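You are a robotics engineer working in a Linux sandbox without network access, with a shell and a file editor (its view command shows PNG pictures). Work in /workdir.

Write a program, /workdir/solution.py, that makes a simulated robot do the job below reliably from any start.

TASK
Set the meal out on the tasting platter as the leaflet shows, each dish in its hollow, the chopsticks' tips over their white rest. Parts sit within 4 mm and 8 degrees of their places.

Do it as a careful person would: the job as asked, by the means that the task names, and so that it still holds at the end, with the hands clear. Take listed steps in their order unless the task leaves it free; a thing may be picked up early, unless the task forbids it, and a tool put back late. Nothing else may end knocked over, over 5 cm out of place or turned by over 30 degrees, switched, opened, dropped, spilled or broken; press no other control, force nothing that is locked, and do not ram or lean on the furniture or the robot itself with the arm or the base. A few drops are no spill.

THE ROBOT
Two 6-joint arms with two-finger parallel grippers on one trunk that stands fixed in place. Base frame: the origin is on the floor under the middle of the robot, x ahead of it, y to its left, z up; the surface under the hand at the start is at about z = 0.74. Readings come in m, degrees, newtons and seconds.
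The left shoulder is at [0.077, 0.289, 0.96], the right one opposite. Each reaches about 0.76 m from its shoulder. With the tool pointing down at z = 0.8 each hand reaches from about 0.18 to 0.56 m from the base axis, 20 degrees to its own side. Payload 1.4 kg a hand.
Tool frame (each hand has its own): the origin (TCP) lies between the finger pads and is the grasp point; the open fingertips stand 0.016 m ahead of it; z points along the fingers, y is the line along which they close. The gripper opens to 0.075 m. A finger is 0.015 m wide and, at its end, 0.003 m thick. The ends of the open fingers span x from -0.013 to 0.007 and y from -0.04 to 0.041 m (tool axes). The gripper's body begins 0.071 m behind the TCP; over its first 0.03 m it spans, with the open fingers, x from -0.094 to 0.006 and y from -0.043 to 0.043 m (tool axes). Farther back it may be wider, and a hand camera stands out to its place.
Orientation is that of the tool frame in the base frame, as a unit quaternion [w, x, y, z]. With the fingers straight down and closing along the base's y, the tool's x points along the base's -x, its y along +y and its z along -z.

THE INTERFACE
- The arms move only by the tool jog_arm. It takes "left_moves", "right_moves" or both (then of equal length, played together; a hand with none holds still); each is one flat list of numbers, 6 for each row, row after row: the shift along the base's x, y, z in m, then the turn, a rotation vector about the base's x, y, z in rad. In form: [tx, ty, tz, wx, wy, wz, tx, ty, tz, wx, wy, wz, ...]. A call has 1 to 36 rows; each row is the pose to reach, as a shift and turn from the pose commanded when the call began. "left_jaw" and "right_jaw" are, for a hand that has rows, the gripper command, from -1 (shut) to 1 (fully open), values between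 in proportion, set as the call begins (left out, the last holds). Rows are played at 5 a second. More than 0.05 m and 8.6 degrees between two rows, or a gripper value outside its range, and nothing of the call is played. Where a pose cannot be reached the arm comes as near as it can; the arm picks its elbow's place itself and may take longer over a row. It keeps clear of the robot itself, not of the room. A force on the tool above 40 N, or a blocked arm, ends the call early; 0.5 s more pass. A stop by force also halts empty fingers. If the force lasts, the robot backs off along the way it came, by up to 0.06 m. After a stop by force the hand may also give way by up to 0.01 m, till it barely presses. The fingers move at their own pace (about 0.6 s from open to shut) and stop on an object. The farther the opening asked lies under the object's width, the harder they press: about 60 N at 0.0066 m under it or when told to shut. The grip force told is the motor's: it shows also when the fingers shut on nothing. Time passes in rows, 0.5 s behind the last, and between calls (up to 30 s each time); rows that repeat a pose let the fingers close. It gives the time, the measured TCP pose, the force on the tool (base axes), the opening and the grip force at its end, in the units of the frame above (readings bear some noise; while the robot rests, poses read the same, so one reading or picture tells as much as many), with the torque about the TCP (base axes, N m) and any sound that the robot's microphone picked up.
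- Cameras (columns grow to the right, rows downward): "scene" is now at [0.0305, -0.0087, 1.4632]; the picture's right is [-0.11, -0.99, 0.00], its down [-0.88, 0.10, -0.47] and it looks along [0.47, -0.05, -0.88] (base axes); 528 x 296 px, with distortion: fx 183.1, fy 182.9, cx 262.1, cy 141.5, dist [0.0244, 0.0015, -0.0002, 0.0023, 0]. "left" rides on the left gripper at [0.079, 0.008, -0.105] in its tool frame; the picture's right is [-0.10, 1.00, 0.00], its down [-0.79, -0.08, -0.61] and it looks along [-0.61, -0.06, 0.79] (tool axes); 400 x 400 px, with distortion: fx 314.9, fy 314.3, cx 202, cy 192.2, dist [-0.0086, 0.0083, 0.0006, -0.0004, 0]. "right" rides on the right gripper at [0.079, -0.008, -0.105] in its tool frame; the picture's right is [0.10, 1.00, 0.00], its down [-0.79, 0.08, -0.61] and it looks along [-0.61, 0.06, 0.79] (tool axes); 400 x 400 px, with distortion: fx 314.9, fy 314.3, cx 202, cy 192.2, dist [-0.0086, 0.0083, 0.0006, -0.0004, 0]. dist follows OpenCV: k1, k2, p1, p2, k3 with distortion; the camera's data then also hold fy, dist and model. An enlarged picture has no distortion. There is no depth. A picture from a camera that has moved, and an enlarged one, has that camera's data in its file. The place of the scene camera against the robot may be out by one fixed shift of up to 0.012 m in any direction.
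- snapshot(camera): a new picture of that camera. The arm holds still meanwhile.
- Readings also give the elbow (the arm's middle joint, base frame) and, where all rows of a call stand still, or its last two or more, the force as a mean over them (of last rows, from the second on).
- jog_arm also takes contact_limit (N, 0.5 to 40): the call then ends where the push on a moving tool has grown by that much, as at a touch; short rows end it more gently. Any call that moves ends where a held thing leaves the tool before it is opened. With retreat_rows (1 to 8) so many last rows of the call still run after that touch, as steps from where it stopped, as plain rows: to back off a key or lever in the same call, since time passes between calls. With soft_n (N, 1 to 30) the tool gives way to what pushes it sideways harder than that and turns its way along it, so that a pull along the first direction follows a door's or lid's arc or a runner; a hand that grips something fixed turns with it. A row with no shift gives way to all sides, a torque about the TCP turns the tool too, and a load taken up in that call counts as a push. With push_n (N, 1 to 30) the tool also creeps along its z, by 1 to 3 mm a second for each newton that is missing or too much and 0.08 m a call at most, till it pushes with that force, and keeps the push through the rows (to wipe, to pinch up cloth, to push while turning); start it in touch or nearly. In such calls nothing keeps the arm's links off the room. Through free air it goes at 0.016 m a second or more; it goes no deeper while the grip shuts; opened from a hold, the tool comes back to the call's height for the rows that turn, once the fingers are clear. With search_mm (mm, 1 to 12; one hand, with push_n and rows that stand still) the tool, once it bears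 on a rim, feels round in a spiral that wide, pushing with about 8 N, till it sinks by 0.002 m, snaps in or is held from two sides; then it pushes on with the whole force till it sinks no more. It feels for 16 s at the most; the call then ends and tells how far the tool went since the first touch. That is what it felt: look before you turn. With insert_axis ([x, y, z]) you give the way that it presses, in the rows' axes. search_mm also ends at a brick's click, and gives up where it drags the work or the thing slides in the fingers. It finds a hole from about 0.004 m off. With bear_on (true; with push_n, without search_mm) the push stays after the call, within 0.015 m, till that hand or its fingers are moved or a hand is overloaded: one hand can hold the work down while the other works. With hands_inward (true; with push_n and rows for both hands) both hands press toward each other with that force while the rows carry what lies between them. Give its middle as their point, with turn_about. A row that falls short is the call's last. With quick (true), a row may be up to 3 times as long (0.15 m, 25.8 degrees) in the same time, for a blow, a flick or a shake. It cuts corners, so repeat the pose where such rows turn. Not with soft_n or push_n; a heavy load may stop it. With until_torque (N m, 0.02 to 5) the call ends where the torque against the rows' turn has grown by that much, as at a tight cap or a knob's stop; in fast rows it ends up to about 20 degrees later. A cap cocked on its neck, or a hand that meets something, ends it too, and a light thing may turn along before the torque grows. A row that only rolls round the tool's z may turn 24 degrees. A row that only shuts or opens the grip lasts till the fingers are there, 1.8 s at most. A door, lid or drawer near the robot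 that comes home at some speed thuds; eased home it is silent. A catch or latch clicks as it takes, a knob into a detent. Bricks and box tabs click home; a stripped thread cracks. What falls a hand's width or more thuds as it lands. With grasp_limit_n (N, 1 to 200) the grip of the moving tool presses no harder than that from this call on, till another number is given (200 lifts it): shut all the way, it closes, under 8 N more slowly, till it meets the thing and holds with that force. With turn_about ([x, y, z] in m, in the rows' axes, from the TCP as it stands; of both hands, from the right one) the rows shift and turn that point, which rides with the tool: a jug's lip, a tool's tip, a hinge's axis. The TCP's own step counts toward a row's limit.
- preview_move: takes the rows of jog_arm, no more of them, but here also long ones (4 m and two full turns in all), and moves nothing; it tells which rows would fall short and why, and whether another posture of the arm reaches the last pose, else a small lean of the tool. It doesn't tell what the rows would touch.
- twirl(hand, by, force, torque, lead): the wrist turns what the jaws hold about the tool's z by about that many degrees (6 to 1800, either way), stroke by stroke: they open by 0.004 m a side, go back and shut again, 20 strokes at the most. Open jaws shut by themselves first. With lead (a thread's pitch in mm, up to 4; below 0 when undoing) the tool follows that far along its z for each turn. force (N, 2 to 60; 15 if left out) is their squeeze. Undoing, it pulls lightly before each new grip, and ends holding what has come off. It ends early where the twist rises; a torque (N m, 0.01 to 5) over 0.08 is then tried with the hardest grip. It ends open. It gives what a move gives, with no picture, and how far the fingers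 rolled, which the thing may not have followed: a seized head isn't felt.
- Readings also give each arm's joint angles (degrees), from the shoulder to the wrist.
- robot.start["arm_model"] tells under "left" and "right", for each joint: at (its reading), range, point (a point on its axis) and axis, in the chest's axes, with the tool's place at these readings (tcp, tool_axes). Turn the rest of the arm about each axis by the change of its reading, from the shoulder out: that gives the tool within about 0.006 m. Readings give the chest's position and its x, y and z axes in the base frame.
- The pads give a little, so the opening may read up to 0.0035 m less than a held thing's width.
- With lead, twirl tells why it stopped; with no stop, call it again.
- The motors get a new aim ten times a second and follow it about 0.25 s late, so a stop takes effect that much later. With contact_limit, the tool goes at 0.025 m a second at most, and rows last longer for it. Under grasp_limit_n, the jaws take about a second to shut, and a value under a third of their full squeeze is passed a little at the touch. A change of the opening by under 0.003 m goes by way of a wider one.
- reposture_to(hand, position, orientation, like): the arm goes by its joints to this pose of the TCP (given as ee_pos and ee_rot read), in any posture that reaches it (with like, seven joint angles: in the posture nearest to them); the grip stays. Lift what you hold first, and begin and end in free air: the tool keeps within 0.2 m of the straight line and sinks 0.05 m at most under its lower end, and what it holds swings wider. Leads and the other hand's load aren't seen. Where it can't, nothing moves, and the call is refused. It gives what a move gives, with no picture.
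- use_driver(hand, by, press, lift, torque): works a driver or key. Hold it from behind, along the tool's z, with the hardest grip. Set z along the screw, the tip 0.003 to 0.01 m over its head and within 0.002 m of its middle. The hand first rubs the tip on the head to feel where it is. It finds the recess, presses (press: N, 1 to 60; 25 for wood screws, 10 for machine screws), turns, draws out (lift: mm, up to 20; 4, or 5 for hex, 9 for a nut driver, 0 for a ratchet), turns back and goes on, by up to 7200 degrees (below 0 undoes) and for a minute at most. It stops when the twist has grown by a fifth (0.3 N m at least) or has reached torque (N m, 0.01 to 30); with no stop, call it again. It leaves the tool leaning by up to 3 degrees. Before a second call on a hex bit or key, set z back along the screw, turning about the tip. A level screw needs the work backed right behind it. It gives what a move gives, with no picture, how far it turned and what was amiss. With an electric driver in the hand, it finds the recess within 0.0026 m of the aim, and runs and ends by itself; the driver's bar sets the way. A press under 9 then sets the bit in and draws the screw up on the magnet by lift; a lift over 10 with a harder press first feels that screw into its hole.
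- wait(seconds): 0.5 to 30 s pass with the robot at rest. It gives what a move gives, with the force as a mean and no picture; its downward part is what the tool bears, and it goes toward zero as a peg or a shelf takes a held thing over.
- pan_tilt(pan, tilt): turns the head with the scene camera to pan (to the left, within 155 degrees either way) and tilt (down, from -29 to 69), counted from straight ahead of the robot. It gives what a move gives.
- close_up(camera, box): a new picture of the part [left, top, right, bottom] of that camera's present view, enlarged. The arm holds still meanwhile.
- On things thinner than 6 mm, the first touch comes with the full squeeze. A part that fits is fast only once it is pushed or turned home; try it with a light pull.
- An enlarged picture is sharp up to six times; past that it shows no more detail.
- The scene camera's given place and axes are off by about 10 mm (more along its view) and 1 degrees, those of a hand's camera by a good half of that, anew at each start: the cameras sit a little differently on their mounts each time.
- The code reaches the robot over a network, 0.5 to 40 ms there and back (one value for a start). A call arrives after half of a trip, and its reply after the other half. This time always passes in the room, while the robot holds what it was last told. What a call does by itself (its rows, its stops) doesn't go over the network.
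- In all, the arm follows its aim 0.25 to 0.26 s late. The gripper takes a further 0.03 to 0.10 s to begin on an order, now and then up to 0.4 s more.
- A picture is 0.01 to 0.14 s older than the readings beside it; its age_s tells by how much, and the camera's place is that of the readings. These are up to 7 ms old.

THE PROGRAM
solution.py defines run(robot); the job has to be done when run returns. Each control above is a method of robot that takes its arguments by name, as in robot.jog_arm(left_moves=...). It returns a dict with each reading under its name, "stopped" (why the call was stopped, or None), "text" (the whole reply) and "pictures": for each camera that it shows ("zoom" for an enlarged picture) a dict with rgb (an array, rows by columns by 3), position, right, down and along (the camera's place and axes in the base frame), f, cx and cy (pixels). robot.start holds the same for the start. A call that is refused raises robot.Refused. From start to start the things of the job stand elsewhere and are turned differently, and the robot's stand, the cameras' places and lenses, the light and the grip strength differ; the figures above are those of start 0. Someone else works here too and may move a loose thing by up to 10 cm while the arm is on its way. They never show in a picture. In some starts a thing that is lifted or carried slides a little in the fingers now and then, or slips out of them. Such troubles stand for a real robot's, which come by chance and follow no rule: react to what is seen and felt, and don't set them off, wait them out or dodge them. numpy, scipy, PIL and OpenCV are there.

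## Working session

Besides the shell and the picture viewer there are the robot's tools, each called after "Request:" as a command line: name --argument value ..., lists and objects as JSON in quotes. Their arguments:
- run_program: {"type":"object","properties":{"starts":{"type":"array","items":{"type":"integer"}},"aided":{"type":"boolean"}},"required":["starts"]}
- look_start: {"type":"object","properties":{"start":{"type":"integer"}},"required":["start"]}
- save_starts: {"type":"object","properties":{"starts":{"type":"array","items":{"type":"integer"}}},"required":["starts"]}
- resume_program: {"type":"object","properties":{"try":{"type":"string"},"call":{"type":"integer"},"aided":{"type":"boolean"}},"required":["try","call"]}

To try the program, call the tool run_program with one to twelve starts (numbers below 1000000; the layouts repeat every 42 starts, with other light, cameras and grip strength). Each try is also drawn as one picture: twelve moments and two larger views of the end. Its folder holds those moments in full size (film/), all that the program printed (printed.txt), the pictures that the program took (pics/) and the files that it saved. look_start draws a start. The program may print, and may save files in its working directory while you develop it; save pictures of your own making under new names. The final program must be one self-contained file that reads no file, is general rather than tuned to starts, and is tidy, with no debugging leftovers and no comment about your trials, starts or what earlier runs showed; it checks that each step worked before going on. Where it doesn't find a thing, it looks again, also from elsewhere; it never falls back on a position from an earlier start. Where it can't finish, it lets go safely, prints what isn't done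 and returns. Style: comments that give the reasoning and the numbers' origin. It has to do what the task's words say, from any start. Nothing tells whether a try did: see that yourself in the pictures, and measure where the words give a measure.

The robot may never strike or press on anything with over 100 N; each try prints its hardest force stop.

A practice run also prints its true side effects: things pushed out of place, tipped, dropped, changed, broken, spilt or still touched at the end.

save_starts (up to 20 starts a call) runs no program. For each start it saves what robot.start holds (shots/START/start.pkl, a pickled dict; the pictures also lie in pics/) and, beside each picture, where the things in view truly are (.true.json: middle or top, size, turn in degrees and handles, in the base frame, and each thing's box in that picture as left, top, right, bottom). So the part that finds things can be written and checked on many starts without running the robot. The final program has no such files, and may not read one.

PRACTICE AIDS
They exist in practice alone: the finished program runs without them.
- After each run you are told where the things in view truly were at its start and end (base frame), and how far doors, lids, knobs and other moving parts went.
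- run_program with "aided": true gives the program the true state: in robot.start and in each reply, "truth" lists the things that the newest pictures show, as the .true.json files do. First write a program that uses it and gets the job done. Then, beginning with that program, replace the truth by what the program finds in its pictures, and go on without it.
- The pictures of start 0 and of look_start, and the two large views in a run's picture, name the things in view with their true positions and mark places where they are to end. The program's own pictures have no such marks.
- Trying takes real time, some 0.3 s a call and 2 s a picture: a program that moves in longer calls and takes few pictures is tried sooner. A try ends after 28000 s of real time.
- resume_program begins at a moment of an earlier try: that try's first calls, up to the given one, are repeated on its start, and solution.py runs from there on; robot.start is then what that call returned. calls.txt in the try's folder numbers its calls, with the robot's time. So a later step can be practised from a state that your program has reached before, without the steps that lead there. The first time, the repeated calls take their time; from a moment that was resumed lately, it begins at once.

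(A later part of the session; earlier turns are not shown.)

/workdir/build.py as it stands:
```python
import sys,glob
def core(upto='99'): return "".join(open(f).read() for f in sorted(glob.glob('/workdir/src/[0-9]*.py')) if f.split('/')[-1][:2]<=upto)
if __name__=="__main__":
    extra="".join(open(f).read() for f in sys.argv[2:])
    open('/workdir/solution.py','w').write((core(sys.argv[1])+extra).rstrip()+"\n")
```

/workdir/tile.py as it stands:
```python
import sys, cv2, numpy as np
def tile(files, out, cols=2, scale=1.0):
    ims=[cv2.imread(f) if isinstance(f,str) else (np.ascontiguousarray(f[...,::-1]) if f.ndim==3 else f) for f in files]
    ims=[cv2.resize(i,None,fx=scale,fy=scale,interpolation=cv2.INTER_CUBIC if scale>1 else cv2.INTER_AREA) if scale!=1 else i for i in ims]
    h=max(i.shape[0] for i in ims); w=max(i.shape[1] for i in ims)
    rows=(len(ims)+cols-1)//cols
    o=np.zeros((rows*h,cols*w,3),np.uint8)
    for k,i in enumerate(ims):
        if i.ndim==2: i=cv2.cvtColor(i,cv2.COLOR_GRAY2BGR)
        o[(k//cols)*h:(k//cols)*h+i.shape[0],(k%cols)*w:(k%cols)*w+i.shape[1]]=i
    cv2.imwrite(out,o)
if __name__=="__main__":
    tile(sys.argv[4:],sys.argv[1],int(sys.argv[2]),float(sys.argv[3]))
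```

```bash
cd /workdir && ls runs | tail -8; cat x3.py; cat xinj4.py; cut -c1-190 runs/050_start9/log.txt | head -90
```

```text
049_start10
049_start12
049_start7
049_start9
050_start26
050_start5
050_start7
050_start9
NAMES={'nori':SUSHI['nori'],'cucumber':SUSHI['cucumber'],'sesame':SUSHI['sesame'],'lasagne':LASAGNE,'peanut':POT,'mint':ROLL,'small':COOKIE,'red':STICK}
def kind_of(t): return REST if t['name']=='chopstick rest' else NAMES.get(t['name'].split()[0]) if 'tray' not in t['name'] else None
LOG=open('log.txt','w'); DATA=[]; G={}
def fm(x): return '['+' '.join('%.1f'%v for v in x)+']' if isinstance(x,np.ndarray) else '%.2f'%x if isinstance(x,float) else x
_print=print
def note(*a): _print(len(G['r'].log),*map(fm,a),file=LOG,flush=True)
def print(*a):
    note('!!',*a)
    if 'Looking' not in a[0]: _print(*a)
def truth(n=1): return list({(t['name'],tuple(t['centre'])):t for c in G['r'].log[-n:] for t in c[2].get('truth',[])}.values())
def keep(tag,pic,thing=None,arm=None,guess=None,tr=None,**k):
    j=G['j']; data=dict(rgb=np.uint8(np.clip(np.round(pic.raw),0,255)),f=pic.focal[0],fy=pic.focal[1],cx=pic.centre[0],cy=pic.centre[1],dist=pic.distortion)
    DATA.append(dict(tag=tag,call=len(G['r'].log),data=data,pose=pic.pose,name=pic.name,gains=j.eyes.gains[pic.name],kind=thing and thing.kind.name,guess=guess,tool=arm and arm.pose,opening=arm and arm.opening,truth=tr or truth(),platter=j.cal.platter(),things=[(t.kind.name,t.pose) for t in j.world.things],fixtures=list(j.world.fixtures),calx=j.cal.x.copy(),spots=j.world.free_spots,**k))
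def rel(p,T):
    """a true point, moved by the error of the platter's estimate"""
    pl=[t for t in T if t['name']=='tasting platter']
    if pl: G['pl']=np.array(pl[0]['centre'][:2])
    return p+np.r_[G['j'].cal.platter()[:2,3]-G['pl'],0] if 'pl' in G else p
def err(thing,T):
    c=[t for t in T if kind_of(t) and kind_of(t).name==thing.kind.name]
    if not c: return np.zeros(0),0
    t=min(c,key=lambda t:np.linalg.norm(t['centre']-thing.middle)); return (thing.middle-rel(np.array(t['centre']),T))*1e3,t['tilt']
def wrapm(cls,name):
    def deco(f):
        old=getattr(cls,name); setattr(cls,name,lambda s,*a,**k:f(old,s,*a,**k))
    return deco
@wrapm(Arm,'read')
def _(old,s,reply): old(s,reply); s.reply=reply
_ft=fit_thing
def fit_thing(*a): f=_ft(*a); G['fits'].append(f); return f
G['fits']=[]
@wrapm(Sight,'look')
def _(old,s,arm):
    G['pic']=p=old(s,arm); G['fits']=[]
    if s.astray: note('astray')
    return p
@wrapm(Sight,'read_table')
def _(old,s,pano,close):
    T=truth(8); old(s,pano,close); keep('pano',pano,tr=T); keep('close',close,tr=T); j=G['j']; out=[]
    for t in s.world.things:
        e,tilt=err(t,T)
        if np.linalg.norm(e)>(2.2 if s.on_platter(t.pose) else 7) : out+=[t.kind.name[:6],e,tilt]
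    if not s.world.complete(): out+=['MISSING']+[k.name for ks in SEARCH_ORDER for k in ks if s.world.missing(k)]
    if out and all(a.calibrated for a in j.arms.values()): note('survey',*out)
    if 'last' in G:
        part=G.pop('last'); goal=(j.cal.platter()@part.place@part.kind.middle)[:3]; c=[t for t in s.world.things if t.kind is part.kind]; tt=[t for t in T if kind_of(t) is part.kind]
        if c:
            t=min(c,key=lambda t:np.linalg.norm(t.middle-goal)); o=j.offset(t,part.place)
            if tt: x=min(tt,key=lambda x:np.linalg.norm(x['centre']-goal)); note('  =>','seen',(t.middle-goal)*1e3,'%.0fd'%(o[1]/DEG),'true',(rel(np.array(x['centre']),T)-goal)*1e3,'tilt',x['tilt'])
            else: note('  =>','seen',(t.middle-goal)*1e3,'%.0fd'%(o[1]/DEG))
@wrapm(Sight,'look_round')
def _(old,s,arm):
    n=len(s.world.things); old(s,arm); keep('round',G['pic'],None,arm); note('round',*[x for t in s.world.things[n:] for x in (t.kind.name,err(t,truth())[0])])
@wrapm(Sight,'locate')
def _(old,s,thing,arm,sigma,**k):
    g=thing.pose
    try: old(s,thing,arm,sigma,**k)
    finally: keep('locate',G['pic'],thing,arm,g,sigma=sigma); note(' loc',G['fits'][-1].share,err(thing,truth())[0])
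@wrapm(Sight,'in_hand')
def _(old,s,thing,arm,hold):
    h,sl=old(s,thing,arm,hold); keep('held',G['pic'],thing,arm,arm.pose@inv(hold)); e,tilt=err(thing,truth())
    note(' held',*[f.share for f in G['fits']],'d',((inv(h)-inv(hold))@thing.kind.middle)[:3]*1e3,'e',e,tilt,'SLID'*sl); return h,sl
@wrapm(Planner,'choose')
def _(old,s,thing,goal):
    r=old(s,thing,goal); note('---',thing.kind.name,thing.pose[:2,3]*100,float(r[0]),r[1],'' if r[2] is None else 'tilt %.0f'%(180-tilt_of(thing.pose@r[2])/DEG)); return r
@wrapm(Job,'take')
def _(old,s,arm,thing,hold):
    DATA.append(dict(tag='take',call=len(G['r'].log),kind=thing.kind.name,pose=thing.pose,hold=hold,side=arm.side)); old(s,arm,thing,hold)
@wrapm(Job,'put')
def _(old,s,arm,thing,place):
    if not any(place is p for _,p in PLACES): note(' RELAY/BACK',(s.cal.platter()@place)[:3,3]*100)
    G['place']=place; return old(s,arm,thing,place)
@wrapm(Job,'let_go')
def _(old,s,arm,thing):
    note(' down',((arm.pose@inv(s.hold)-s.cal.platter()@G['place'])@thing.kind.middle)[:3]*1e3,'F',float(arm.reply[arm.side+'_force'][2]),'tilt %.0f'%(180-tilt_of(arm.pose)/DEG)); old(s,arm,thing)
@wrapm(Job,'move')
def _(old,s,thing,part):
    old(s,thing,part); G['last']=part
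@wrapm(Job,'back_off')
def _(old,s,arm,thing,origin):
    note(' back_off open',float(arm.opening*1e3),arm.pose[:3,3]*100); old(s,arm,thing,origin)
_faw=fit_any_way
def fit_any_way(thing,pics):
    kind,point=thing.kind,thing.middle; s,pose=_faw(thing,pics); e,tilt=err(Thing(kind,pose),truth(6)); note('--- EXAM',kind.name,point[:2]*100,len(pics),float(s),e,'tilt %.0f true'%(tilt_of(pose)/DEG),tilt); G['exam']=(s,pose)
    c=[t for t in truth(6) if kind_of(t) is kind]
    if c: DATA.append(dict(tag='fall',kind=kind.name,true=min(c,key=lambda t:np.linalg.norm(t['centre']-point)),point=point,call=len(G['r'].log),views=G['views'][-len(pics):]))
    return s,pose
@wrapm(Job,'examine')
def _(old,s,thing):
    G['views']=[]; G['ex']=True
    if thing.guessed: note('--- GUESSED',thing.kind.name,*err(thing,truth(8)))
    try: old(s,thing)
    finally: G['ex']=False
@wrapm(Sight,'look')
def _(old,s,arm):
    p=old(s,arm)
    if G.get('ex'): keep('view',p,None,arm); G['views'].append(DATA.pop())
    return p
@wrapm(Planner,'righting')
def _(old,s,thing):
    r=cost,side,hold,spot=old(s,thing)
    e=lambda T:Rotation.from_matrix((T@turn('y',np.pi))[:3,:3]).as_euler('ZXY')[1:]*(1,-1)/DEG
    if side:
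        pose=s.puts(side,thing,hold[None],spot)[1][0]; note('--- RIGHT',float(cost),side,e(thing.pose@hold),e(pose@hold),'left %.0f'%(tilt_of(pose@thing.kind.shape.pose)/DEG))
    return r
def run(robot):
    import traceback
    G['r']=robot=Rec(robot); G['j']=job=Job(robot)
    try: job.run()
    except Exception: note(traceback.format_exc()); _print(traceback.format_exc()[-300:])
    finally:
        for i,c in enumerate(robot.log):
            for line in c[2]['text'].split('\n'):
                if any(w in line for w in('leant','stopped','sound','slid','heard','short','clear of')): _print('CALL',i+1,line[:160],file=LOG)
        LOG.flush(); pickle.dump(DATA,open('data.pkl','wb')); pickle.dump([(n,k,{a:b for a,b in o.items() if a not in('pictures','truth')}) for n,k,o in robot.log],open('calls.pkl','wb'))
# practice only: drop things in many ways and record how they look
RNG=np.random.default_rng()
def drop(job,thing,others,tilted=0.75):
    """take a thing and let it fall somewhere; True if done"""
    goal=[job.cal.platter()@p for k,p in PLACES if k is thing.kind][0]
    cost,side,hold=job.planner.choose(thing,goal)
    if not np.isfinite(cost): return False
    arm=job.use(side); thing.touched=True; origin=thing.pose
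    try:
        job.take(arm,thing,hold)
        P=job.cal.platter()
        for _ in range(3000):
            mode=RNG.integers(4); u=RNG.uniform(-1,1,2)
            if mode<2: u[RNG.integers(2)]=RNG.choice([-1,1])
            T,h=(P,PLATTER_HALF) if mode in(0,2) else job.sight.trays[side=='right']
            p=(T@(*(u*h*(1.5 if mode==3 else 1)+RNG.normal(0,0.006,2)),0,1))[:3]
            if p[0]<0.3 or p[0]>P[0,3]+0.1 or min(np.linalg.norm(p[:2]-o[:2]) for o in others)<NEAR: continue
            pitch,lean=(RNG.uniform(-70,95),0) if thing.kind is not ROLL and RNG.random()<0.5 else (0,RNG.choice([-1,1])*RNG.uniform(65,85))
            if not tilted: pitch,lean=(np.pi-tilt_of(job.hold))/DEG*np.sign(-job.hold[2,0]),0
            pose=shift(p[0],p[1],TABLE+RNG.uniform(0.06,0.08))@pointing(bearing_of(side,p)+RNG.uniform(-100,100)*DEG,pitch*DEG,lean*DEG)
            if tilted and tilt_of(pose@inv(job.hold))<65*DEG: continue
            q=job.cal.joints(side,np.array([pose,raised(pose,0.04)]))
            if joint_margin(q).min()>5*DEG and body_room(side,q).min()>0.015 and clearance(hand_at(pose,FULL_OPENING),job.world.blocks(thing))>0.012: break
        else: raise Trouble('no drop pose')
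        job.travel(arm,pose,thing); note('!! INJECT',thing.kind.name,p*100,float(pitch),float(lean)); job.hold=None
        arm.jaw(FULL_OPENING); arm.line(raised(arm.pose,0.03),0.3)
        if lean: job.travel(arm,shift(*arm.pose[:3,3])@pointing(bearing_of(side,p),20*DEG))
        return True
    except Trouble as t:
        note('!! drop failed',str(t)); job.back_off(arm,thing,origin); return False
NEAR=0.05
TOPPLE=()
@wrapm(Job,'__init__')
def _(old,s,robot):
    old(s,robot); s.steps=[[p for p in step if p.kind in TOPPLE+(REST,STICK)] for step in s.steps]; s.steps=[x for x in s.steps if x]
@wrapm(Sight,'read_table')
def _(old,s,pano,close):
    G['T']=truth(8); old(s,pano,close)
@wrapm(Job,'move')
def _(old,s,thing,part):
    part.inj=getattr(part,'inj',0)+10*(err(thing,G['T'])[1]>40)
    if thing.kind in TOPPLE and part.inj<2 and err(thing,G['T'])[1]<10:
        part.inj+=1; part.suspect=True; s.shaken.insert(0,thing.kind)
        drop(s,thing,[t.middle for t in s.world.things if t is not thing],True); raise Trouble('injected')
    old(s,thing,part)
# practice only: let go in mid-carry now and then, to try the recovery
@wrapm(Job,'put')
def _(old,s,arm,thing,place):
    if thing.kind is STICK and G.get('drops',0)<5 and RNG.random()<(0.9 if (inv(s.cal.platter())@arm.pose)[1,3]<-0.12 or (inv(s.cal.platter())@arm.pose)[1,3]>0 else 0):
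        G['drops']=G.get('drops',0)+1
        goal=raised(s.planner.puts(arm.side,thing,s.hold[None],s.cal.platter()@place)[1][0]@s.hold,0.02)
        pose=arc(arm.side,arm.pose,goal)[RNG.integers(4,24)]; pose[2,3]=max(goal[2,3],arm.pose[2,3])
        s.travel(arm,pose,thing); note('!! INJECT',thing.kind.name); s.hold=None; arm.jaw(0.02); raise Trouble('injected')
    return old(s,arm,thing,place)
@wrapm(Sight,'read_table')
def _(old,s,pano,close):
    T=truth(8); old(s,pano,close)
    if G.get('drops',0)>G.get('told',0):
        G['told']=G['drops']; note('!! LANDED',*[str((t['centre'][2],t['tilt'])) for t in T if kind_of(t) is STICK])
61 --- white rest [30.5 -20.3] 1.69 right tilt 28
64  loc 1.00 [2.0 -0.5 -0.5]
66  loc 1.00 [2.5 -0.2 -0.8]
71  held 0.87 0.91 d [-0.4 -0.1 -0.2] e [2.9 -0.1 -0.6] 1 
75  held 0.96 1.00 d [-0.1 -0.2 0.0] e [0.8 -0.3 -1.5] 1 
77  down [-0.0 0.6 -0.7] F 2.90 tilt 28
88   => seen [0.2 -0.5 -0.0] 1d true [-0.7 0.4 0.0] tilt 0
88 --- chopstick [29.6 -4.2] 3.65 right tilt 15
91  loc 1.00 [0.6 -0.4 -0.2]
93  loc 1.00 [0.8 -0.8 -0.4]
98  held 0.97 1.00 d [0.0 -0.1 0.0] e [1.7 -1.0 -1.0] 0 
99 !! INJECT chopstick
100  back_off open 19.50 [36.7 -3.7 81.1]
101 !! Looking again: injected
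112 survey chopst [10.9 -1.6 -24.0] 0
112 !! LANDED (0.767, 0) (0.761, 0)
121 --- EXAM chopstick [32.0 -3.9] 4 0.94 [1.5 0.3 -1.6] tilt 0 true 0
121 --- chopstick [32.0 -3.9] 5.44 right tilt 28
125  loc 0.77 [1.8 -1.1 -0.7]
128  loc 0.73 [2.2 -1.0 -0.8]
132  back_off open 20.40 [32.4 -4.6 77.4]
133 !! Looking again: the fingers do not get down beside the chopstick
144 survey chopst [10.8 -1.6 -23.9] 0
153 --- EXAM chopstick [31.9 -4.0] 4 0.93 [1.1 0.6 -1.8] tilt 0 true 0
153 --- chopstick [31.9 -4.0] 6.54 right tilt 14
156  loc 0.95 [0.9 0.1 -1.8]
158  loc 0.93 [0.8 0.1 -2.0]
162  back_off open 17.50 [32.6 -8.8 78.2]
163 !! Looking again: the fingers do not get down beside the chopstick
174 survey chopst [9.9 -2.6 -24.0] 0
183 --- EXAM chopstick [32.0 -4.2] 4 0.93 [1.4 0.5 -1.7] tilt 0 true 0
183 --- chopstick [32.0 -4.2] 6.52 right tilt 11
186  loc 0.98 [1.8 -1.3 -0.2]
188  loc 0.93 [1.9 -1.4 -0.2]
193  held 0.84 0.84 d [0.1 -0.1 0.1] e [1.4 -1.8 -0.7] 1 
194 !! INJECT chopstick
195  back_off open 19.40 [47.9 -3.7 80.9]
196 !! Looking again: injected
207 survey chopst [1.2 -0.2 -2.0] 90 chopst [3.6 11.9 -0.0] 90
207 !! LANDED (0.743, 90) (0.767, 90)
216 --- EXAM chopstick [36.9 -0.2] 4 0.93 [1.5 -0.3 -1.5] tilt 0 true 90
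216 --- chopstick [36.7 -1.4] 9.90 right tilt 15
219  loc 1.00 [1.3 -0.3 -2.1]
221  loc 1.00 [1.1 0.3 -2.2]
226  held 0.95 0.95 d [-0.2 0.0 -0.1] e [0.8 0.5 -2.4] 90 
228 !! INJECT chopstick
229  back_off open 20.20 [40.7 -4.7 81.0]
230 !! Looking again: injected
241 survey chopst [4.1 -0.9 -8.0] 90 chopst [1.0 -0.3 -2.0] 90
241 !! LANDED (0.773, 90) (0.767, 90)
250 --- EXAM chopstick [44.6 -1.6] 4 1.00 [0.5 -0.5 -1.4] tilt 0 true 90
250 --- chopstick [44.2 -1.6] 7.00 right tilt 10
253  loc 1.00 [0.3 -0.5 -1.3]
255  loc 1.00 [0.1 -0.9 -1.4]
260  held 0.95 0.92 d [0.1 0.1 0.1] e [-0.5 -1.2 -1.8] 90 
261 !! INJECT chopstick
262  back_off open 20.40 [46.7 -1.5 81.2]
263 !! Looking again: injected
274 survey chopst [2.3 -0.7 -5.0] 174 chopst [1.0 -0.3 -2.0] 90
274 !! LANDED (0.77, 174) (0.767, 90)
283 --- EXAM chopstick [47.8 -3.3] 4 0.91 [0.8 -0.4 -1.8] tilt 0 true 90
283 --- chopstick [47.8 -3.3] 10.36 right tilt 10
286  loc 1.00 [0.7 -0.6 -1.8]
288  loc 1.00 [0.4 -0.4 -1.5]
294  held 1.00 1.00 d [-0.0 0.2 -0.0] e [0.3 -0.3 -2.3] 93 
295 !! INJECT chopstick
296  back_off open 20.30 [55.2 -5.4 81.4]
297 !! Looking again: injected
308 survey chopst [1.1 -0.6 -2.0] 90 chopst [7.0 1.0 -12.0] 86
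308 !! LANDED (0.767, 90) (0.777, 86)
317 --- EXAM chopstick [56.7 -3.9] 4 0.94 [0.5 -0.9 -1.2] tilt 5 true 86
317 --- chopstick [56.1 -4.1] 2.93 right tilt 23
320  loc 1.00 [-0.7 2.0 -1.3]
323  loc 0.95 [-0.6 2.4 -0.9]
328  held 1.00 1.00 d [0.2 0.1 0.1] e [-1.2 2.0 -2.0] 104 
332  held 1.00 1.00 d [0.2 0.0 0.1] e [0.2 3.1 -1.0] 108 
334  down [-0.1 -0.2 0.6] F 1.10 tilt 28
345 survey chopst [1.4 -1.0 -2.0] 90
345   => seen [-0.8 -4.2 -0.1] 0d true [0.5 -3.6 0.0] tilt 90
354 --- EXAM chopstick [61.5 -7.8] 4 0.99 [1.1 0.9 -2.7] tilt 0 true 90
354 --- chopstick [61.5 -7.8] 2.31 right tilt 28
357  loc 1.00 [0.2 -1.2 -0.7]
359  loc 1.00 [0.3 -0.8 -1.0]
365  held 0.89 0.89 d [-2.5 -0.2 -1.7] e [-0.3 0.8 0.0] 111 
367  held 0.83 0.86 d [-2.5 -0.2 -1.7] e [-0.2 1.0 0.4] 110 
370  held 0.86 0.89 d [-2.5 -0.2 -1.7] e [-0.7 0.5 0.5] 109 
373  held 0.86 0.86 d [-2.5 -0.2 -1.7] e [-0.5 -0.3 0.0] 109 
375  down [-2.0 -0.4 1.8] F 2.40 tilt 29
387 survey chopst [1.4 -1.1 -2.0] 90
387   => seen [-1.6 -1.1 -0.1] 0d true [-0.5 -0.7 0.0] tilt 90
```

```bash
cd /workdir && cut -c1-170 runs/050_start9/log.txt | sed -n '91,125p'; echo ======; cut -c1-170 runs/050_start5/log.txt | sed -n '8,75p'
```

```text
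397 --- EXAM chopstick [44.3 0.4] 4 0.94 [1.3 -1.0 -1.6] tilt 0 true 90
397 --- chopstick [44.3 0.4] 8.71 left tilt 35
400  loc 1.00 [2.9 -0.9 -2.2]
402  loc 0.91 [3.5 -1.1 -2.3]
407  held 0.82 0.82 d [-0.6 -0.2 -0.2] e [3.1 -0.6 -2.0] 90 
410  held 0.97 1.00 d [-0.5 -0.3 -0.2] e [0.2 -2.2 -2.0] 106 
412  down [-1.6 0.2 -0.3] F 1.80 tilt 38
423 survey chopst [9.4 61.0 -15.0] 90
423   => seen [22.4 -1.0 -0.1] 0d true [-0.5 2.5 0.0] tilt 90
432 --- EXAM chopstick [60.0 -1.0] 4 0.97 [-1.1 59.7 -1.8] tilt 0 true 90
432 --- chopstick [59.0 -1.2] inf None 
432 !! Looking again: the chopstick is out of reach
443 survey chopst [9.4 61.1 -15.0] 90
452 --- EXAM chopstick [60.0 -1.0] 4 0.97 [-1.1 59.6 -1.7] tilt 0 true 90
452 --- chopstick [59.0 -1.2] inf None 
452 !! Looking again: the chopstick is out of reach
463 survey chopst [9.4 61.1 -15.0] 90
472 --- EXAM chopstick [60.0 -1.0] 4 0.97 [-1.0 60.0 -1.8] tilt 0 true 90
472 --- chopstick [59.0 -1.1] inf None 
472 !! Looking again: the chopstick is out of reach
483 survey chopst [9.5 61.1 -15.0] 90 white  [0.8 -2.1 -0.0] 0
492 --- EXAM chopstick [60.0 -1.0] 4 0.97 [-0.9 60.0 -1.9] tilt 0 true 90
492 --- chopstick [59.0 -1.2] inf None 
492 !! Looking again: the chopstick is out of reach
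503 survey chopst [9.4 61.1 -15.0] 90
512 --- EXAM chopstick [60.0 -1.0] 4 0.97 [-1.1 59.8 -1.8] tilt 0 true 90
512 --- chopstick [59.0 -1.2] inf None 
512 !! Looking again: the chopstick is out of reach
523 survey chopst [9.4 61.1 -15.0] 90
532 --- EXAM chopstick [60.0 -1.0] 4 0.97 [-1.1 59.9 -1.8] tilt 0 true 90
532 --- chopstick [59.0 -1.2] inf None 
532 !! Looking again: the chopstick is out of reach
543 survey chopst [9.4 61.1 -15.0] 90
552 --- EXAM chopstick [60.0 -1.0] 4 0.97 [-1.2 59.9 -1.6] tilt 0 true 90
552 --- chopstick [59.0 -1.2] inf None 
======
92  loc 0.92 [1.2 -1.1 -0.1]
94  loc 0.79 [1.0 -1.3 -0.5]
99  held 0.61 0.61 d [0.4 -0.2 0.2] e [1.6 -1.7 -0.7] 0 
103  held 1.00 1.00 d [0.4 -0.2 0.3] e [0.6 0.5 -1.2] 1 
105  down [-0.4 0.5 -0.9] F 1.10 tilt 0
116   => seen [-0.9 0.8 -0.0] 1d true [-1.4 0.4 0.0] tilt 0
116 --- chopstick [27.8 6.4] 0.12 left tilt 0
119  loc 1.00 [0.9 -0.3 -0.7]
121  loc 1.00 [1.2 -0.8 -0.5]
126  held 1.00 1.00 d [0.2 -0.1 0.1] e [0.6 -0.4 -0.9] 1 
127 !! INJECT chopstick
128  back_off open 19.70 [31.4 3.9 81.0]
129 !! Looking again: injected
140 !! LANDED (0.767, 0) (0.761, 0)
149 --- EXAM chopstick [30.0 7.3] 4 0.86 [1.2 0.2 -1.4] tilt 0 true 0
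149 --- chopstick [30.0 7.3] 9.33 left tilt 40
152  loc 0.97 [0.7 -0.2 -0.1]
155  loc 0.78 [0.7 0.3 0.1]
159  back_off open 19.80 [28.9 7.8 77.9]
160 !! Looking again: the fingers did not close on the chopstick
171 survey MISSING chopstick
173 round
176 round
179 round
181 round
184 round
187 round
190 round
193 round
196 round
199 round
202 round
212 --- EXAM chopstick [32.1 5.1] 4 0.86 [1.2 0.6 -2.0] tilt 0 true 0
212 --- chopstick [32.1 5.1] 0.21 left tilt 5
215  loc 1.00 [1.5 -0.6 -3.7]
217  loc 0.84 [1.9 -1.0 -3.6]
221  back_off open 18.80 [32.2 4.0 77.8]
222 !! Looking again: the fingers do not get down beside the chopstick
233 survey MISSING chopstick
235 round
238 round
241 round
243 round
246 round
249 round
252 round
255 round
258 round
261 round
264 round
274 --- EXAM chopstick [32.1 5.1] 4 0.84 [1.2 1.2 -1.7] tilt 0 true 0
274 --- chopstick [32.1 5.1] 1.01 right tilt 0
278  loc 0.99 [0.5 2.4 -3.8]
280  loc 1.00 [0.7 2.5 -3.2]
284  back_off open 17.90 [32.4 3.5 77.7]
285 !! Looking again: the fingers do not get down beside the chopstick
296 survey MISSING chopstick
298 round
301 round chopstick [-13.8 83.7 -18.0]
311 --- EXAM chopstick [32.1 5.1] 4 0.84 [0.4 0.9 -1.6] tilt 0 true 0
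311 --- chopstick [32.1 5.1] 2.07 left tilt 14
314  loc 0.79 [0.4 -2.3 -4.1]
316  loc 0.73 [0.5 -3.1 -4.0]
320  back_off open 19.10 [32.3 4.0 77.1]
321 !! Looking again: the fingers did not close on the chopstick
332 survey MISSING chopstick
334 round
337 round
```

```bash
cd /workdir && cat t27.py t29.py t24.py t12.py; cat src/75_planner.py
```

```text
from lib import *
run,calls=sys.argv[1],eval(sys.argv[2])
D=load(run); ims=[]
for d in D:
    if d['tag'] in('locate','held') and d['call'] in calls:
        p=pic_of(d); k=KINDS[d['kind']]; e=Edges(k.shape,d['guess'],p,1)
        ims.append(crop(p,d['guess'],k,330,1.5,[(e.pixels,(255,0,0))]))
tile(ims,'my/t1.png',4,1)
from lib import *
ims=[]
for run,calls in eval(sys.argv[1]):
    for d in load(run):
        if d['tag']=='pano' and d['call'] in calls:
            p=pic_of(d); c=p.project((d['platter']@(0,-0.1,0.02,1))[:3]); ims.append(cv2.getRectSubPix(d['data']['rgb'],(320,190),tuple(map(float,c))))
            print(run,d['call'],[(((inv(d['platter'])@(*t['centre'],1))[:3]*1e3).round(),t['tilt'],t.get('foot_top_z')) for t in d['truth'] if kind_of(t) is STICK])
tile(ims,'my/t1.png',3,1.5)
from lib import *
run,calls=sys.argv[1],eval(sys.argv[2])
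D=load(run); ims=[]
for f in D:
    if f['tag']=='fall' and f['call'] in calls:
        print(f['kind'],f['true'])
        for v in f['views']:
            p=pic_of(v); c=p.project(np.array(f['true']['centre']))
            ims.append(cv2.getRectSubPix(v['data']['rgb'],(200,200),tuple(map(float,c))))
tile(ims,'my/t1.png',4,1.5)
from lib import *
C=pickle.load(open(glob.glob(f'runs/{sys.argv[1]}*/calls.pkl')[0],'rb'))
for i in eval(sys.argv[2]):
    n,k,o=C[i-1]
    if n!='jog_arm': print(i,n); continue
    s='right' if 'right_moves' in k else 'left'
    rows=np.array(k[s+'_moves']).reshape(-1,6)
    print(i,s[0],len(rows),'last',rows[-1,:3]*1e3,rows[-1,3:]/DEG,'pos',np.array(o[s+'_ee_pos'])*1e3,'q',np.array(o[s+'_joint angles']),'F',np.array(o[s+'_force']),'T',np.array(o[s+'_torque']), 'STOP' if o['stopped'] else '')
# ---------------------------------------------------------------- planning

def hand_points():
    """Points on the hand's surface in the tool frame, and how far each moves with the opening."""
    z = np.array([16, 10, 3, -5, -14, -26, -40, -55, -70]) * MM
    x0, x1, thick = (np.interp(-z, -FINGER[:, 0], column) for column in FINGER[:, 1:].T)
    finger = np.array([(x, y, z[i]) for i in range(len(z)) for x in np.linspace(x0[i], x1[i], 3 + i // 3)
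                       for y in ((0, thick[i]) if i < 4 else (thick[i],))])
    # The tips close over 8 mm. What lay on that way, such as a tray's rim, would be taken along.
    finger = np.r_[finger, [(x, -8 * MM, z[i]) for i in (0, 1) for x in (x0[i], x1[i])]]
    body = np.array([*product((-0.094, -0.06, -0.025, 0.008), (-0.05, 0, 0.05), (-0.07, -0.1))])
    wrist = np.concatenate([0.042 * ring(6) + (-TCP_OFFSET, 0, z) for z in (-0.14, -0.19, -0.25)])
    # The camera is a cube of 22 mm behind its lens, on a stalk; it sits 8 mm off to either side.
    camera = np.concatenate([apply(camera_mount(side), box_corners(0.011, 0.011, -0.026, -0.004)) for side in SIDE])
    stalk = np.array([(x, 0, -0.11) for x in (0.03, 0.055)])
    rigid = np.concatenate([body, wrist, camera, stalk])
    points = np.concatenate([finger, finger * (1, -1, 1), rigid])
    return points, np.outer(np.repeat((0.5, -0.5, 0), (len(finger), len(finger), len(rigid))), (0, 1, 0))


HAND_POINTS, HAND_SPREAD = hand_points()
LIFT = 0.03                               # the hand comes and goes straight over this height
RELAY_COST = 2.5                          # of setting a thing down on the way; an easy hold costs under 1


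def hand_at(poses, opening):
    return apply(poses, HAND_POINTS + HAND_SPREAD * np.asarray(opening)[..., None, None])


# The robot keeps its gripper, fingertips and hand camera out of a zone round the plate that carries
# the arms, and away from the shoulders. The measures are from preview_move.
PLATE = block(shift(), 0.15, 0.42, 0.88)
OWN_BODY = [block(shift(), 0.172, 0.47, 0.90),
            *(block(shift(*shoulder(side)), 0.075, 0.075, 1.055, 0.075) for side in SIDE)]
GUARDED = np.array([*product((-0.087, -0.043, 0.001), (-0.056, 0, 0.056), (-0.048, -0.07)),
                    (0, -0.02, FINGERTIP), (0, 0.02, FINGERTIP), (0.083, -0.015, -0.136), (0.083, 0.015, -0.136)])


def body_room(side, q):
    return clearance(apply(forward(side, q), GUARDED), OWN_BODY)


def stand_off(grasp):
    """From here the hand camera shows the whole thing ahead of the fingertips."""
    return raised(grasp @ shift(z=-0.05), 0.02)


def wanting(room, ample):
    return np.clip(1 - room / ample, 0, 1) ** 2


def opening_for(kind, hold, taking):
    """Wide enough to go over a thing whose place is known to some millimetres, or to let it go."""
    spare = 0.016 if taking and kind is not STICK else 0.012 if taking else 0.009
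    return np.minimum(kind.width(hold) + spare, FULL_OPENING)


class Planner:
    """Rates tool poses by reach and by room, and chooses arms and holds."""

    def __init__(self, calibration, world):
        self.cal, self.world = calibration, world
        self.failures = []                # arms and tool poses with which a try went wrong

    def rate(self, side, poses, openings, blocks):
        """The cost of working at each pose; infinite where it is out of reach or there is no room."""
        shape, poses = poses.shape[:-2], poses.reshape(-1, 4, 4)
        openings = np.broadcast_to(openings, shape).ravel()
        q = self.cal.joints(side, np.array([poses, raised(poses, LIFT)]))
        margin = joint_margin(q).min(0)
        costs, ok = np.full(len(poses), np.inf), margin > 0
        if ok.any():
            poses, q = poses[ok], q[:, ok]
            room, own = clearance(hand_at(poses, openings[ok]), blocks), body_room(side, q).min(0)
            eye = raised(poses, 0.015) @ camera_mount(side)
            view = clearance(np.linspace(eye[:, :3, 3], poses[:, :3, 3], 24, axis=1), [PLATE])
            # Where nothing else is left, the tapered fingers may brush past a neighbour.
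            cost = (3 * wanting(room, 9 * MM) + 30 * wanting(room + 2 * MM, 3.5 * MM) + 3 * wanting(own, 0.02)
                    + 1.5 * wanting(margin[ok], 14 * DEG) + 4 * wanting(view, 0.015)
                    + 0.1 * (q[0, :, 5] / (60 * DEG)) ** 2)
            for pose in (pose for there, pose in self.failures if there == side):
                apart = poses - pose
                cost += 3 * (np.linalg.norm(apart[:, :2, 3], axis=1) < 0.04) * wanting(
                    np.linalg.norm(apart[:, :3, :3], axis=(1, 2)) / np.sqrt(2), 60 * DEG)
            costs[ok] = np.where((room > -1.5 * MM) & (own > 0), cost, np.inf)
        return costs.reshape(shape)

    def picks(self, side, thing, pose):
        """For each of the kind's holds, the best way to take the thing at this pose: costs and holds."""
        kind = thing.kind
        ways, way_costs = kind.pick_ways
        holds = ways @ kind.holds[:, None]
        costs = self.rate(side, pose @ holds, opening_for(kind, holds, True), self.world.blocks(thing))
        costs += way_costs + kind.hold_costs[:, None]
        best = np.arange(len(holds)), costs.argmin(1)
        return costs[best], holds[best]

    def puts(self, side, thing, holds, goal, any_yaw=False, near=None):
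        """For each hold, the best way to put the thing down at the goal: costs and its poses."""
        kind = thing.kind
        ways, way_costs = kind.put_ways
        if any_yaw and not kind.round:
            ways, way_costs = ALL_ROUND, np.zeros(len(ALL_ROUND))
        poses = goal @ ways @ holds[:, None]
        costs = self.rate(side, poses, opening_for(kind, holds, False)[:, None], self.world.blocks(thing))
        # The flatter the camera looks over the platter, the less well it measures.
        costs += way_costs + (0 if any_yaw else 1) * ((np.pi - tilt_of(poses)) / (30 * DEG)) ** 2
        if near is not None:
            costs += np.linalg.norm((poses - near)[..., :3, :3], axis=(-2, -1))
        return costs.min(1), goal @ ways[costs.argmin(1)]

    def direct(self, thing, pose, goal, sides=tuple(SIDE)):
        """The cheapest way to bring a thing from a pose to its goal with one hold: cost, arm, hold."""
        best = (np.inf, None, None)
        for side in sides:
            costs, holds = self.picks(side, thing, pose)
            ok = np.isfinite(costs)
            if ok.any():
                costs[ok] += self.puts(side, thing, holds[ok], goal)[0]
                if costs.min() < best[0]:
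                    best = (costs.min(), side, holds[costs.argmin()])
        return best

    def relay(self, side, thing, hold, goal, spots):
        """A spot to set a held thing down from where it can be taken anew: cost and its pose there."""
        best, tried = (np.inf, None), 0
        for spot in spots:
            cost, pose = (value[0] for value in self.puts(side, thing, hold[None], spot, any_yaw=True))
            if np.isfinite(cost) and not self.world.crowded(thing, pose):
                cost += self.direct(thing, pose, goal)[0]
                best, tried = min(best, (cost, pose), key=lambda option: option[0]), tried + 1
                if best[0] < 1.5 or tried == 12:
                    break
        return best

    def choose(self, thing, goal):
        """The arm and hold to take a thing with: straight to its goal, or else by way of a relay."""
        best = self.direct(thing, thing.pose, goal)
        if best[0] > RELAY_COST + 1:
            spots = self.world.spots(goal)
            for side in SIDE:
                costs, holds = self.picks(side, thing, thing.pose)
                for i in np.argsort(costs)[:2]:
                    if costs[i] + RELAY_COST < best[0]:
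                        cost = costs[i] + RELAY_COST + self.relay(side, thing, holds[i], goal, spots)[0]
                        best = min(best, (cost, side, holds[i]), key=lambda option: option[0])
        return best

    def righting(self, thing):
        """The cheapest way to stand a toppled thing up on a free spot nearby: cost, arm, hold and spot."""
        kind, blocks, best = thing.kind, self.world.blocks(thing), (np.inf, None, None, None)
        for side in SIDE:
            costs, holds = self.picks(side, thing, thing.pose)
            for i, spot in product(np.argsort(costs)[:6], self.world.free_spots):
                # Close to the robot, its plate hides a thing from most sides.
                cost = costs[i] + 8 * np.linalg.norm(spot - thing.middle) + 20 * max(0.32 - spot[0], 0)
                if cost < best[0]:
                    put, pose = (value[0] for value in self.puts(side, thing, holds[i, None], shift(*spot)))
                    cost += put + self.rate(side, kind.withdrawn(pose @ holds[i]), kind.width(holds[i]), blocks)
                    if cost < best[0] and not self.world.crowded(thing, pose):
                        best = cost, side, holds[i], shift(*spot)
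        return best


class World:
    """What stands on the table."""

    def __init__(self, calibration):
        self.cal, self.things, self.fixtures = calibration, [], []
        self.free_spots = np.zeros((0, 3))

    def blocks(self, but=None):
        platter = self.cal.platter()
        blocks = [block(platter, 2, 2, TABLE), block(platter, *PLATTER_HALF, TABLE + PLATTER_TOP),
                  block(platter @ shift(WOODEN_REST_X, REST_ROW), 0.008, 0.026, TABLE + WOODEN_REST_TOP)]
        return blocks + self.fixtures + [thing.block for thing in self.things if thing is not but]

    def missing(self, kind):
        return sum(there is kind for there, _ in PLACES) - sum(thing.kind is kind for thing in self.things)

    def complete(self):
        return len(self.things) == len(PLACES)

    def add(self, thing):
        if self.missing(thing.kind) and not self.overlaps(thing):
            self.things.append(thing)

    def overlaps(self, thing):
        """Whether a thing's middle would lie within another. A chopstick may lie across things."""
        return any(covers(other.pose, (other.kind.half_x + 0.004, other.kind.half_y + 0.004), thing.middle)
                   for other in self.things if (other.kind is STICK) == (thing.kind is STICK))

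    def crowded(self, thing, pose):
        hull = apply(pose, thing.kind.hull)
        return clearance(hull + (0, 0, 0.012), self.blocks(thing)) < 0.011

    def spots(self, goal):
        """Level places to set a thing down for a while, those nearest to a handy one first."""
        flats = np.array([(x, REST_ROW + 1.5 * MM, PLATTER_TOP) for x in (-0.145, -0.115, -0.085, 0.015, 0.125, 0.145)])
        spots = np.concatenate([apply(self.cal.platter(), flats), self.free_spots])
        handy = (goal[:3, 3] + (0.35, goal[1, 3], TABLE)) / 2
        return shift(*spots[np.argsort(np.linalg.norm(spots - handy, axis=1))].T)
```

```bash
cd /workdir && python3 t29.py "[('050_start9',(112,387,423)),('050_start5',(140,171,233))]"
```

```text
050_start9 112 [(array([ 50., 140.,  27.]), 0, [0.764, 0.77]), (array([ 34., 199.,  21.]), 0, [0.758, 0.764])]
050_start9 387 [(array([77., 74., 27.]), 90, [0.764, 0.77]), (array([ -3., -98.,  40.]), 90, [0.777, 0.783])]
050_start9 423 [(array([ -0., -74.,  40.]), 90, [0.777, 0.783]), (array([ -3., -98.,  40.]), 90, [0.777, 0.783])]
050_start5 140 [(array([ -36., -188.,   27.]), 0, [0.764, 0.77]), (array([ -60., -203.,   21.]), 0, [0.758, 0.764])]
050_start5 171 [(array([ -39., -182.,   25.]), 0, [0.761, 0.768]), (array([ -64., -200.,   21.]), 0, [0.758, 0.764])]
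050_start5 233 [(array([ -39., -182.,   25.]), 0, [0.761, 0.768]), (array([ -64., -200.,   21.]), 0, [0.758, 0.764])]
```

View /workdir/my/t1.png

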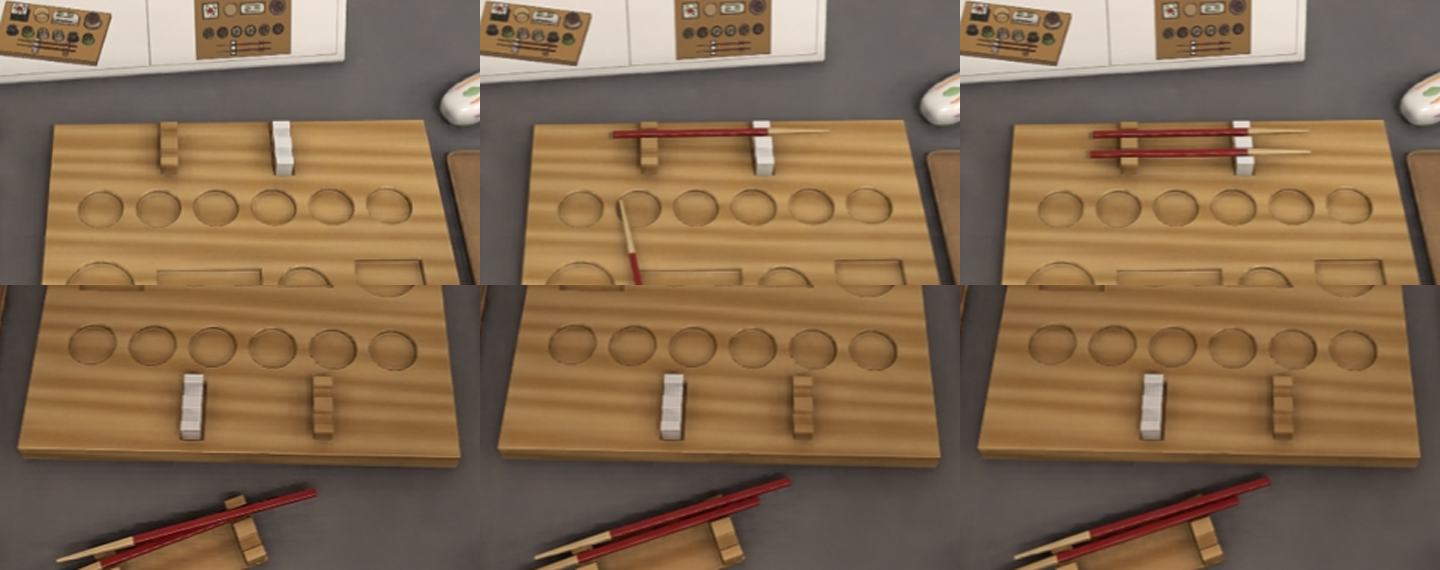

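```bash
cd /workdir && cat t30.py; cat lib.py; cat ev_pano.py; ls runs/*/data.pkl | wc -l; nproc
```

```text
from ev_pano import *
for f in sorted(glob.glob(sys.argv[1]+'/data.pkl')):
    D=[d for d in pickle.load(open(f,'rb')) if d['tag'] in('pano','close')]; last=None; out=[]
    for d,c in zip(D[4::2],D[5::2]):
        T=[t for t in d['truth'] if kind_of(t) is STICK]; key=np.array([t['centre'] for t in T])
        if last is not None and key.shape==last.shape and np.abs(key-last).max()<0.004: continue
        last=key; pl=[t for t in d['truth'] if t['name']=='tasting platter'][0]; off=np.r_[d['platter'][:2,3]-pl['centre'][:2],0]
        ey=FakeEyes(d['platter'],d['gains']); w=World(ey.cal); s=Sight(ey,w); s.read_table(pic_of(d),pic_of(c)); S=[x for x in w.things if x.kind is STICK]
        E=[min(((x.middle-t['centre']-off)*1e3 for x in S),key=np.linalg.norm,default=np.full(3,99)).round() for t in T]
        out.append(f"{d['call']}:"+'M'*(2-len(S))+''.join(str(e) for e in E if np.abs(e).max()>3))
    print(f.split('/')[1],*out)
import sys,pickle,glob,numpy as np,cv2
from build import core
exec(core('89'))
from tile import tile
from dbg import *
np.set_printoptions(precision=2,suppress=True,linewidth=200)
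def load(run): return pickle.load(open(glob.glob(f'/workdir/runs/{run}*/data.pkl')[0],'rb'))
def pic_of(d):
    p=Picture(d['data'],d['pose'],d['gains']); p.name=d['name']
    if d.get('tool') is not None:
        class A: opening=d['opening']
        for b in Arm.fingers(A): p.hide(apply(d['tool'],b))
    return p
KINDS={k.name:k for k in [*SUSHI.values(),LASAGNE,POT,COOKIE,ROLL,REST,STICK]}
NAMES={'nori':SUSHI['nori'],'cucumber':SUSHI['cucumber'],'sesame':SUSHI['sesame'],'lasagne':LASAGNE,'peanut':POT,'mint':ROLL,'small':COOKIE,'red':STICK}
def kind_of(t): return REST if t['name']=='chopstick rest' else NAMES.get(t['name'].split()[0]) if 'tray' not in t['name'] else None
def true_pose(d):
    k=KINDS[d['kind']]; g=d['guess']; c=[t for t in d['truth'] if kind_of(t) is k]
    if not c: return None
    mid=(g@[0,0,k.height/2,1])[:3]; t=min(c,key=lambda t:np.linalg.norm(t['centre']-mid))
    yaw=yaw_of(g)+(0 if k.round else wrap(t['yaw']*DEG-yaw_of(g),2*np.pi/len(k.turns)))
    return upright(*t['centre'][:2],t['centre'][2]-k.height/2+(0.0005 if round(k.height*1e3)%2 else 0),yaw)
def crop(p,pose,k,size=400,margin=1.25,lines=(),gain=1.5):
    px=p.project(apply(pose,k.hull)); c=(px.min(0)+px.max(0))/2; r=np.ptp(px,axis=0).max()/2*margin
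    s=size/(2*r); M=np.array([[s,0,size/2-s*c[0]],[0,s,size/2-s*c[1]]])
    im=cv2.warpAffine(p.raw,M,(size,size),flags=cv2.INTER_CUBIC); im=np.uint8(np.clip(im*gain,0,255))
    for pts,col in lines:
        for q in (pts if pts.shape[-1]==2 else p.project(pts))@M[:,:2].T+M[:,2]:
            if np.abs(q).max()<5000: cv2.circle(im,tuple(int(v) for v in np.round(q)),1,col,-1)
    return im
from lib import *
import time,collections
RANK=[]
class FakeEyes:
    def __init__(s,platter,g): s.gains={'scene':g}; s.arms={}; s.cal=Calibration(); s.cal.put_platter(platter,1e-3)
def evaluate(d,close=None,label=''):
    if 'g2' not in d:
        p=pic_of(d); e=Eyes(None,None,None); e.balance_on_table(p); d['gains']=d['g2']=e.gains['scene']
    p=pic_of(d); ey=FakeEyes(d['platter'],d['gains']); w=World(ey.cal); s=Sight(ey,w); opts=[]
    ref=s.refine; cand=s.candidates; col={}
    def candidates(k,p):
        o=cand(k,p); col.update({id(P):m for m,P in o}); keep.append(o); return o
    s.candidates=candidates; keep=[]
    def refine(k,pose,a):
        r=ref(k,pose,a); opts.append((k,(*r,col[id(pose)]))); return r
    s.refine=refine; t0=time.time(); s.read_table(p,pic_of(close) if close else p); dt=time.time()-t0
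    out=[]; E=[]; used=set()
    for t in d['truth']:
        k=kind_of(t)
        if not k: continue
        c=[x for x in w.things if x.kind is k]; x=min(c,key=lambda x:np.linalg.norm(x.middle-t['centre'])) if c else None
        e=(x.middle-t['centre'])*1e3 if x else np.full(3,99.); ey_=0 if k.round or not x else wrap(yaw_of(x.pose)-t['yaw']*DEG,2*np.pi/len(k.turns))/DEG
        if np.linalg.norm(e)>9 or abs(e[2])>2.6 or abs(ey_)>5: out.append(f"{k.name} at {t['centre']} tilt {t['tilt']}: e {e.round(0)} {ey_:.0f} "+' '.join('%.2f/%.2f'%(r[0],r[2]) for kk,r in opts if kk is k))
        else: E.append((k.name,*[(r[0],r[2]) for kk,r in opts if r[1] is x.pose][0],*e,ey_))
    false=[(k.name,r[0],r[2]) for k,r in opts if not any(r[1] is x.pose for x in w.things) and not any(np.linalg.norm((r[1]@k.middle)[:3]-x.middle)<0.012 for x in w.things if x.kind is k)]
    RANK.extend((x.kind.name,sum(k is x.kind and r[0]<SEEN and r[2]>[q[2] for _,q in opts if q[1] is x.pose][0] for k,r in opts)) for x in w.things)
    if out: print(label,'%.1fs'%dt,'; '.join(out))
    return s,p,E,false
if __name__=='__main__':
    EE=[]; F=[]
    for f in sorted(f for a in sys.argv[1:] for f in glob.glob(a+'/data.pkl')):
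        P=[d for d in pickle.load(open(f,'rb')) if d['tag']=='pano']
        for i in sorted({2%len(P),len(P)//2}):
            s,p,E,false=evaluate(P[i],label=f.split('/')[1]+' %d'%i); EE+=E; F+=false
    for k in KINDS:
        a=np.array([e[1:] for e in EE if e[0]==k]); fs=['%.2f/%.2f'%x[1:] for x in sorted([x for x in F if x[0]==k and x[1]>0.5],key=lambda x:-x[2])]
        if len(a): print('%-15s'%k,len(a),'share',np.percentile(a[:,0],[0,10,50]),'col',np.percentile(a[:,1],[0,10,50]),'mean',a[:,2:].mean(0).round(1),'sd',a[:,2:].std(0).round(1),'false',*fs[:3],'rank',np.bincount([r for n,r in RANK if n==k]))
41
2
```

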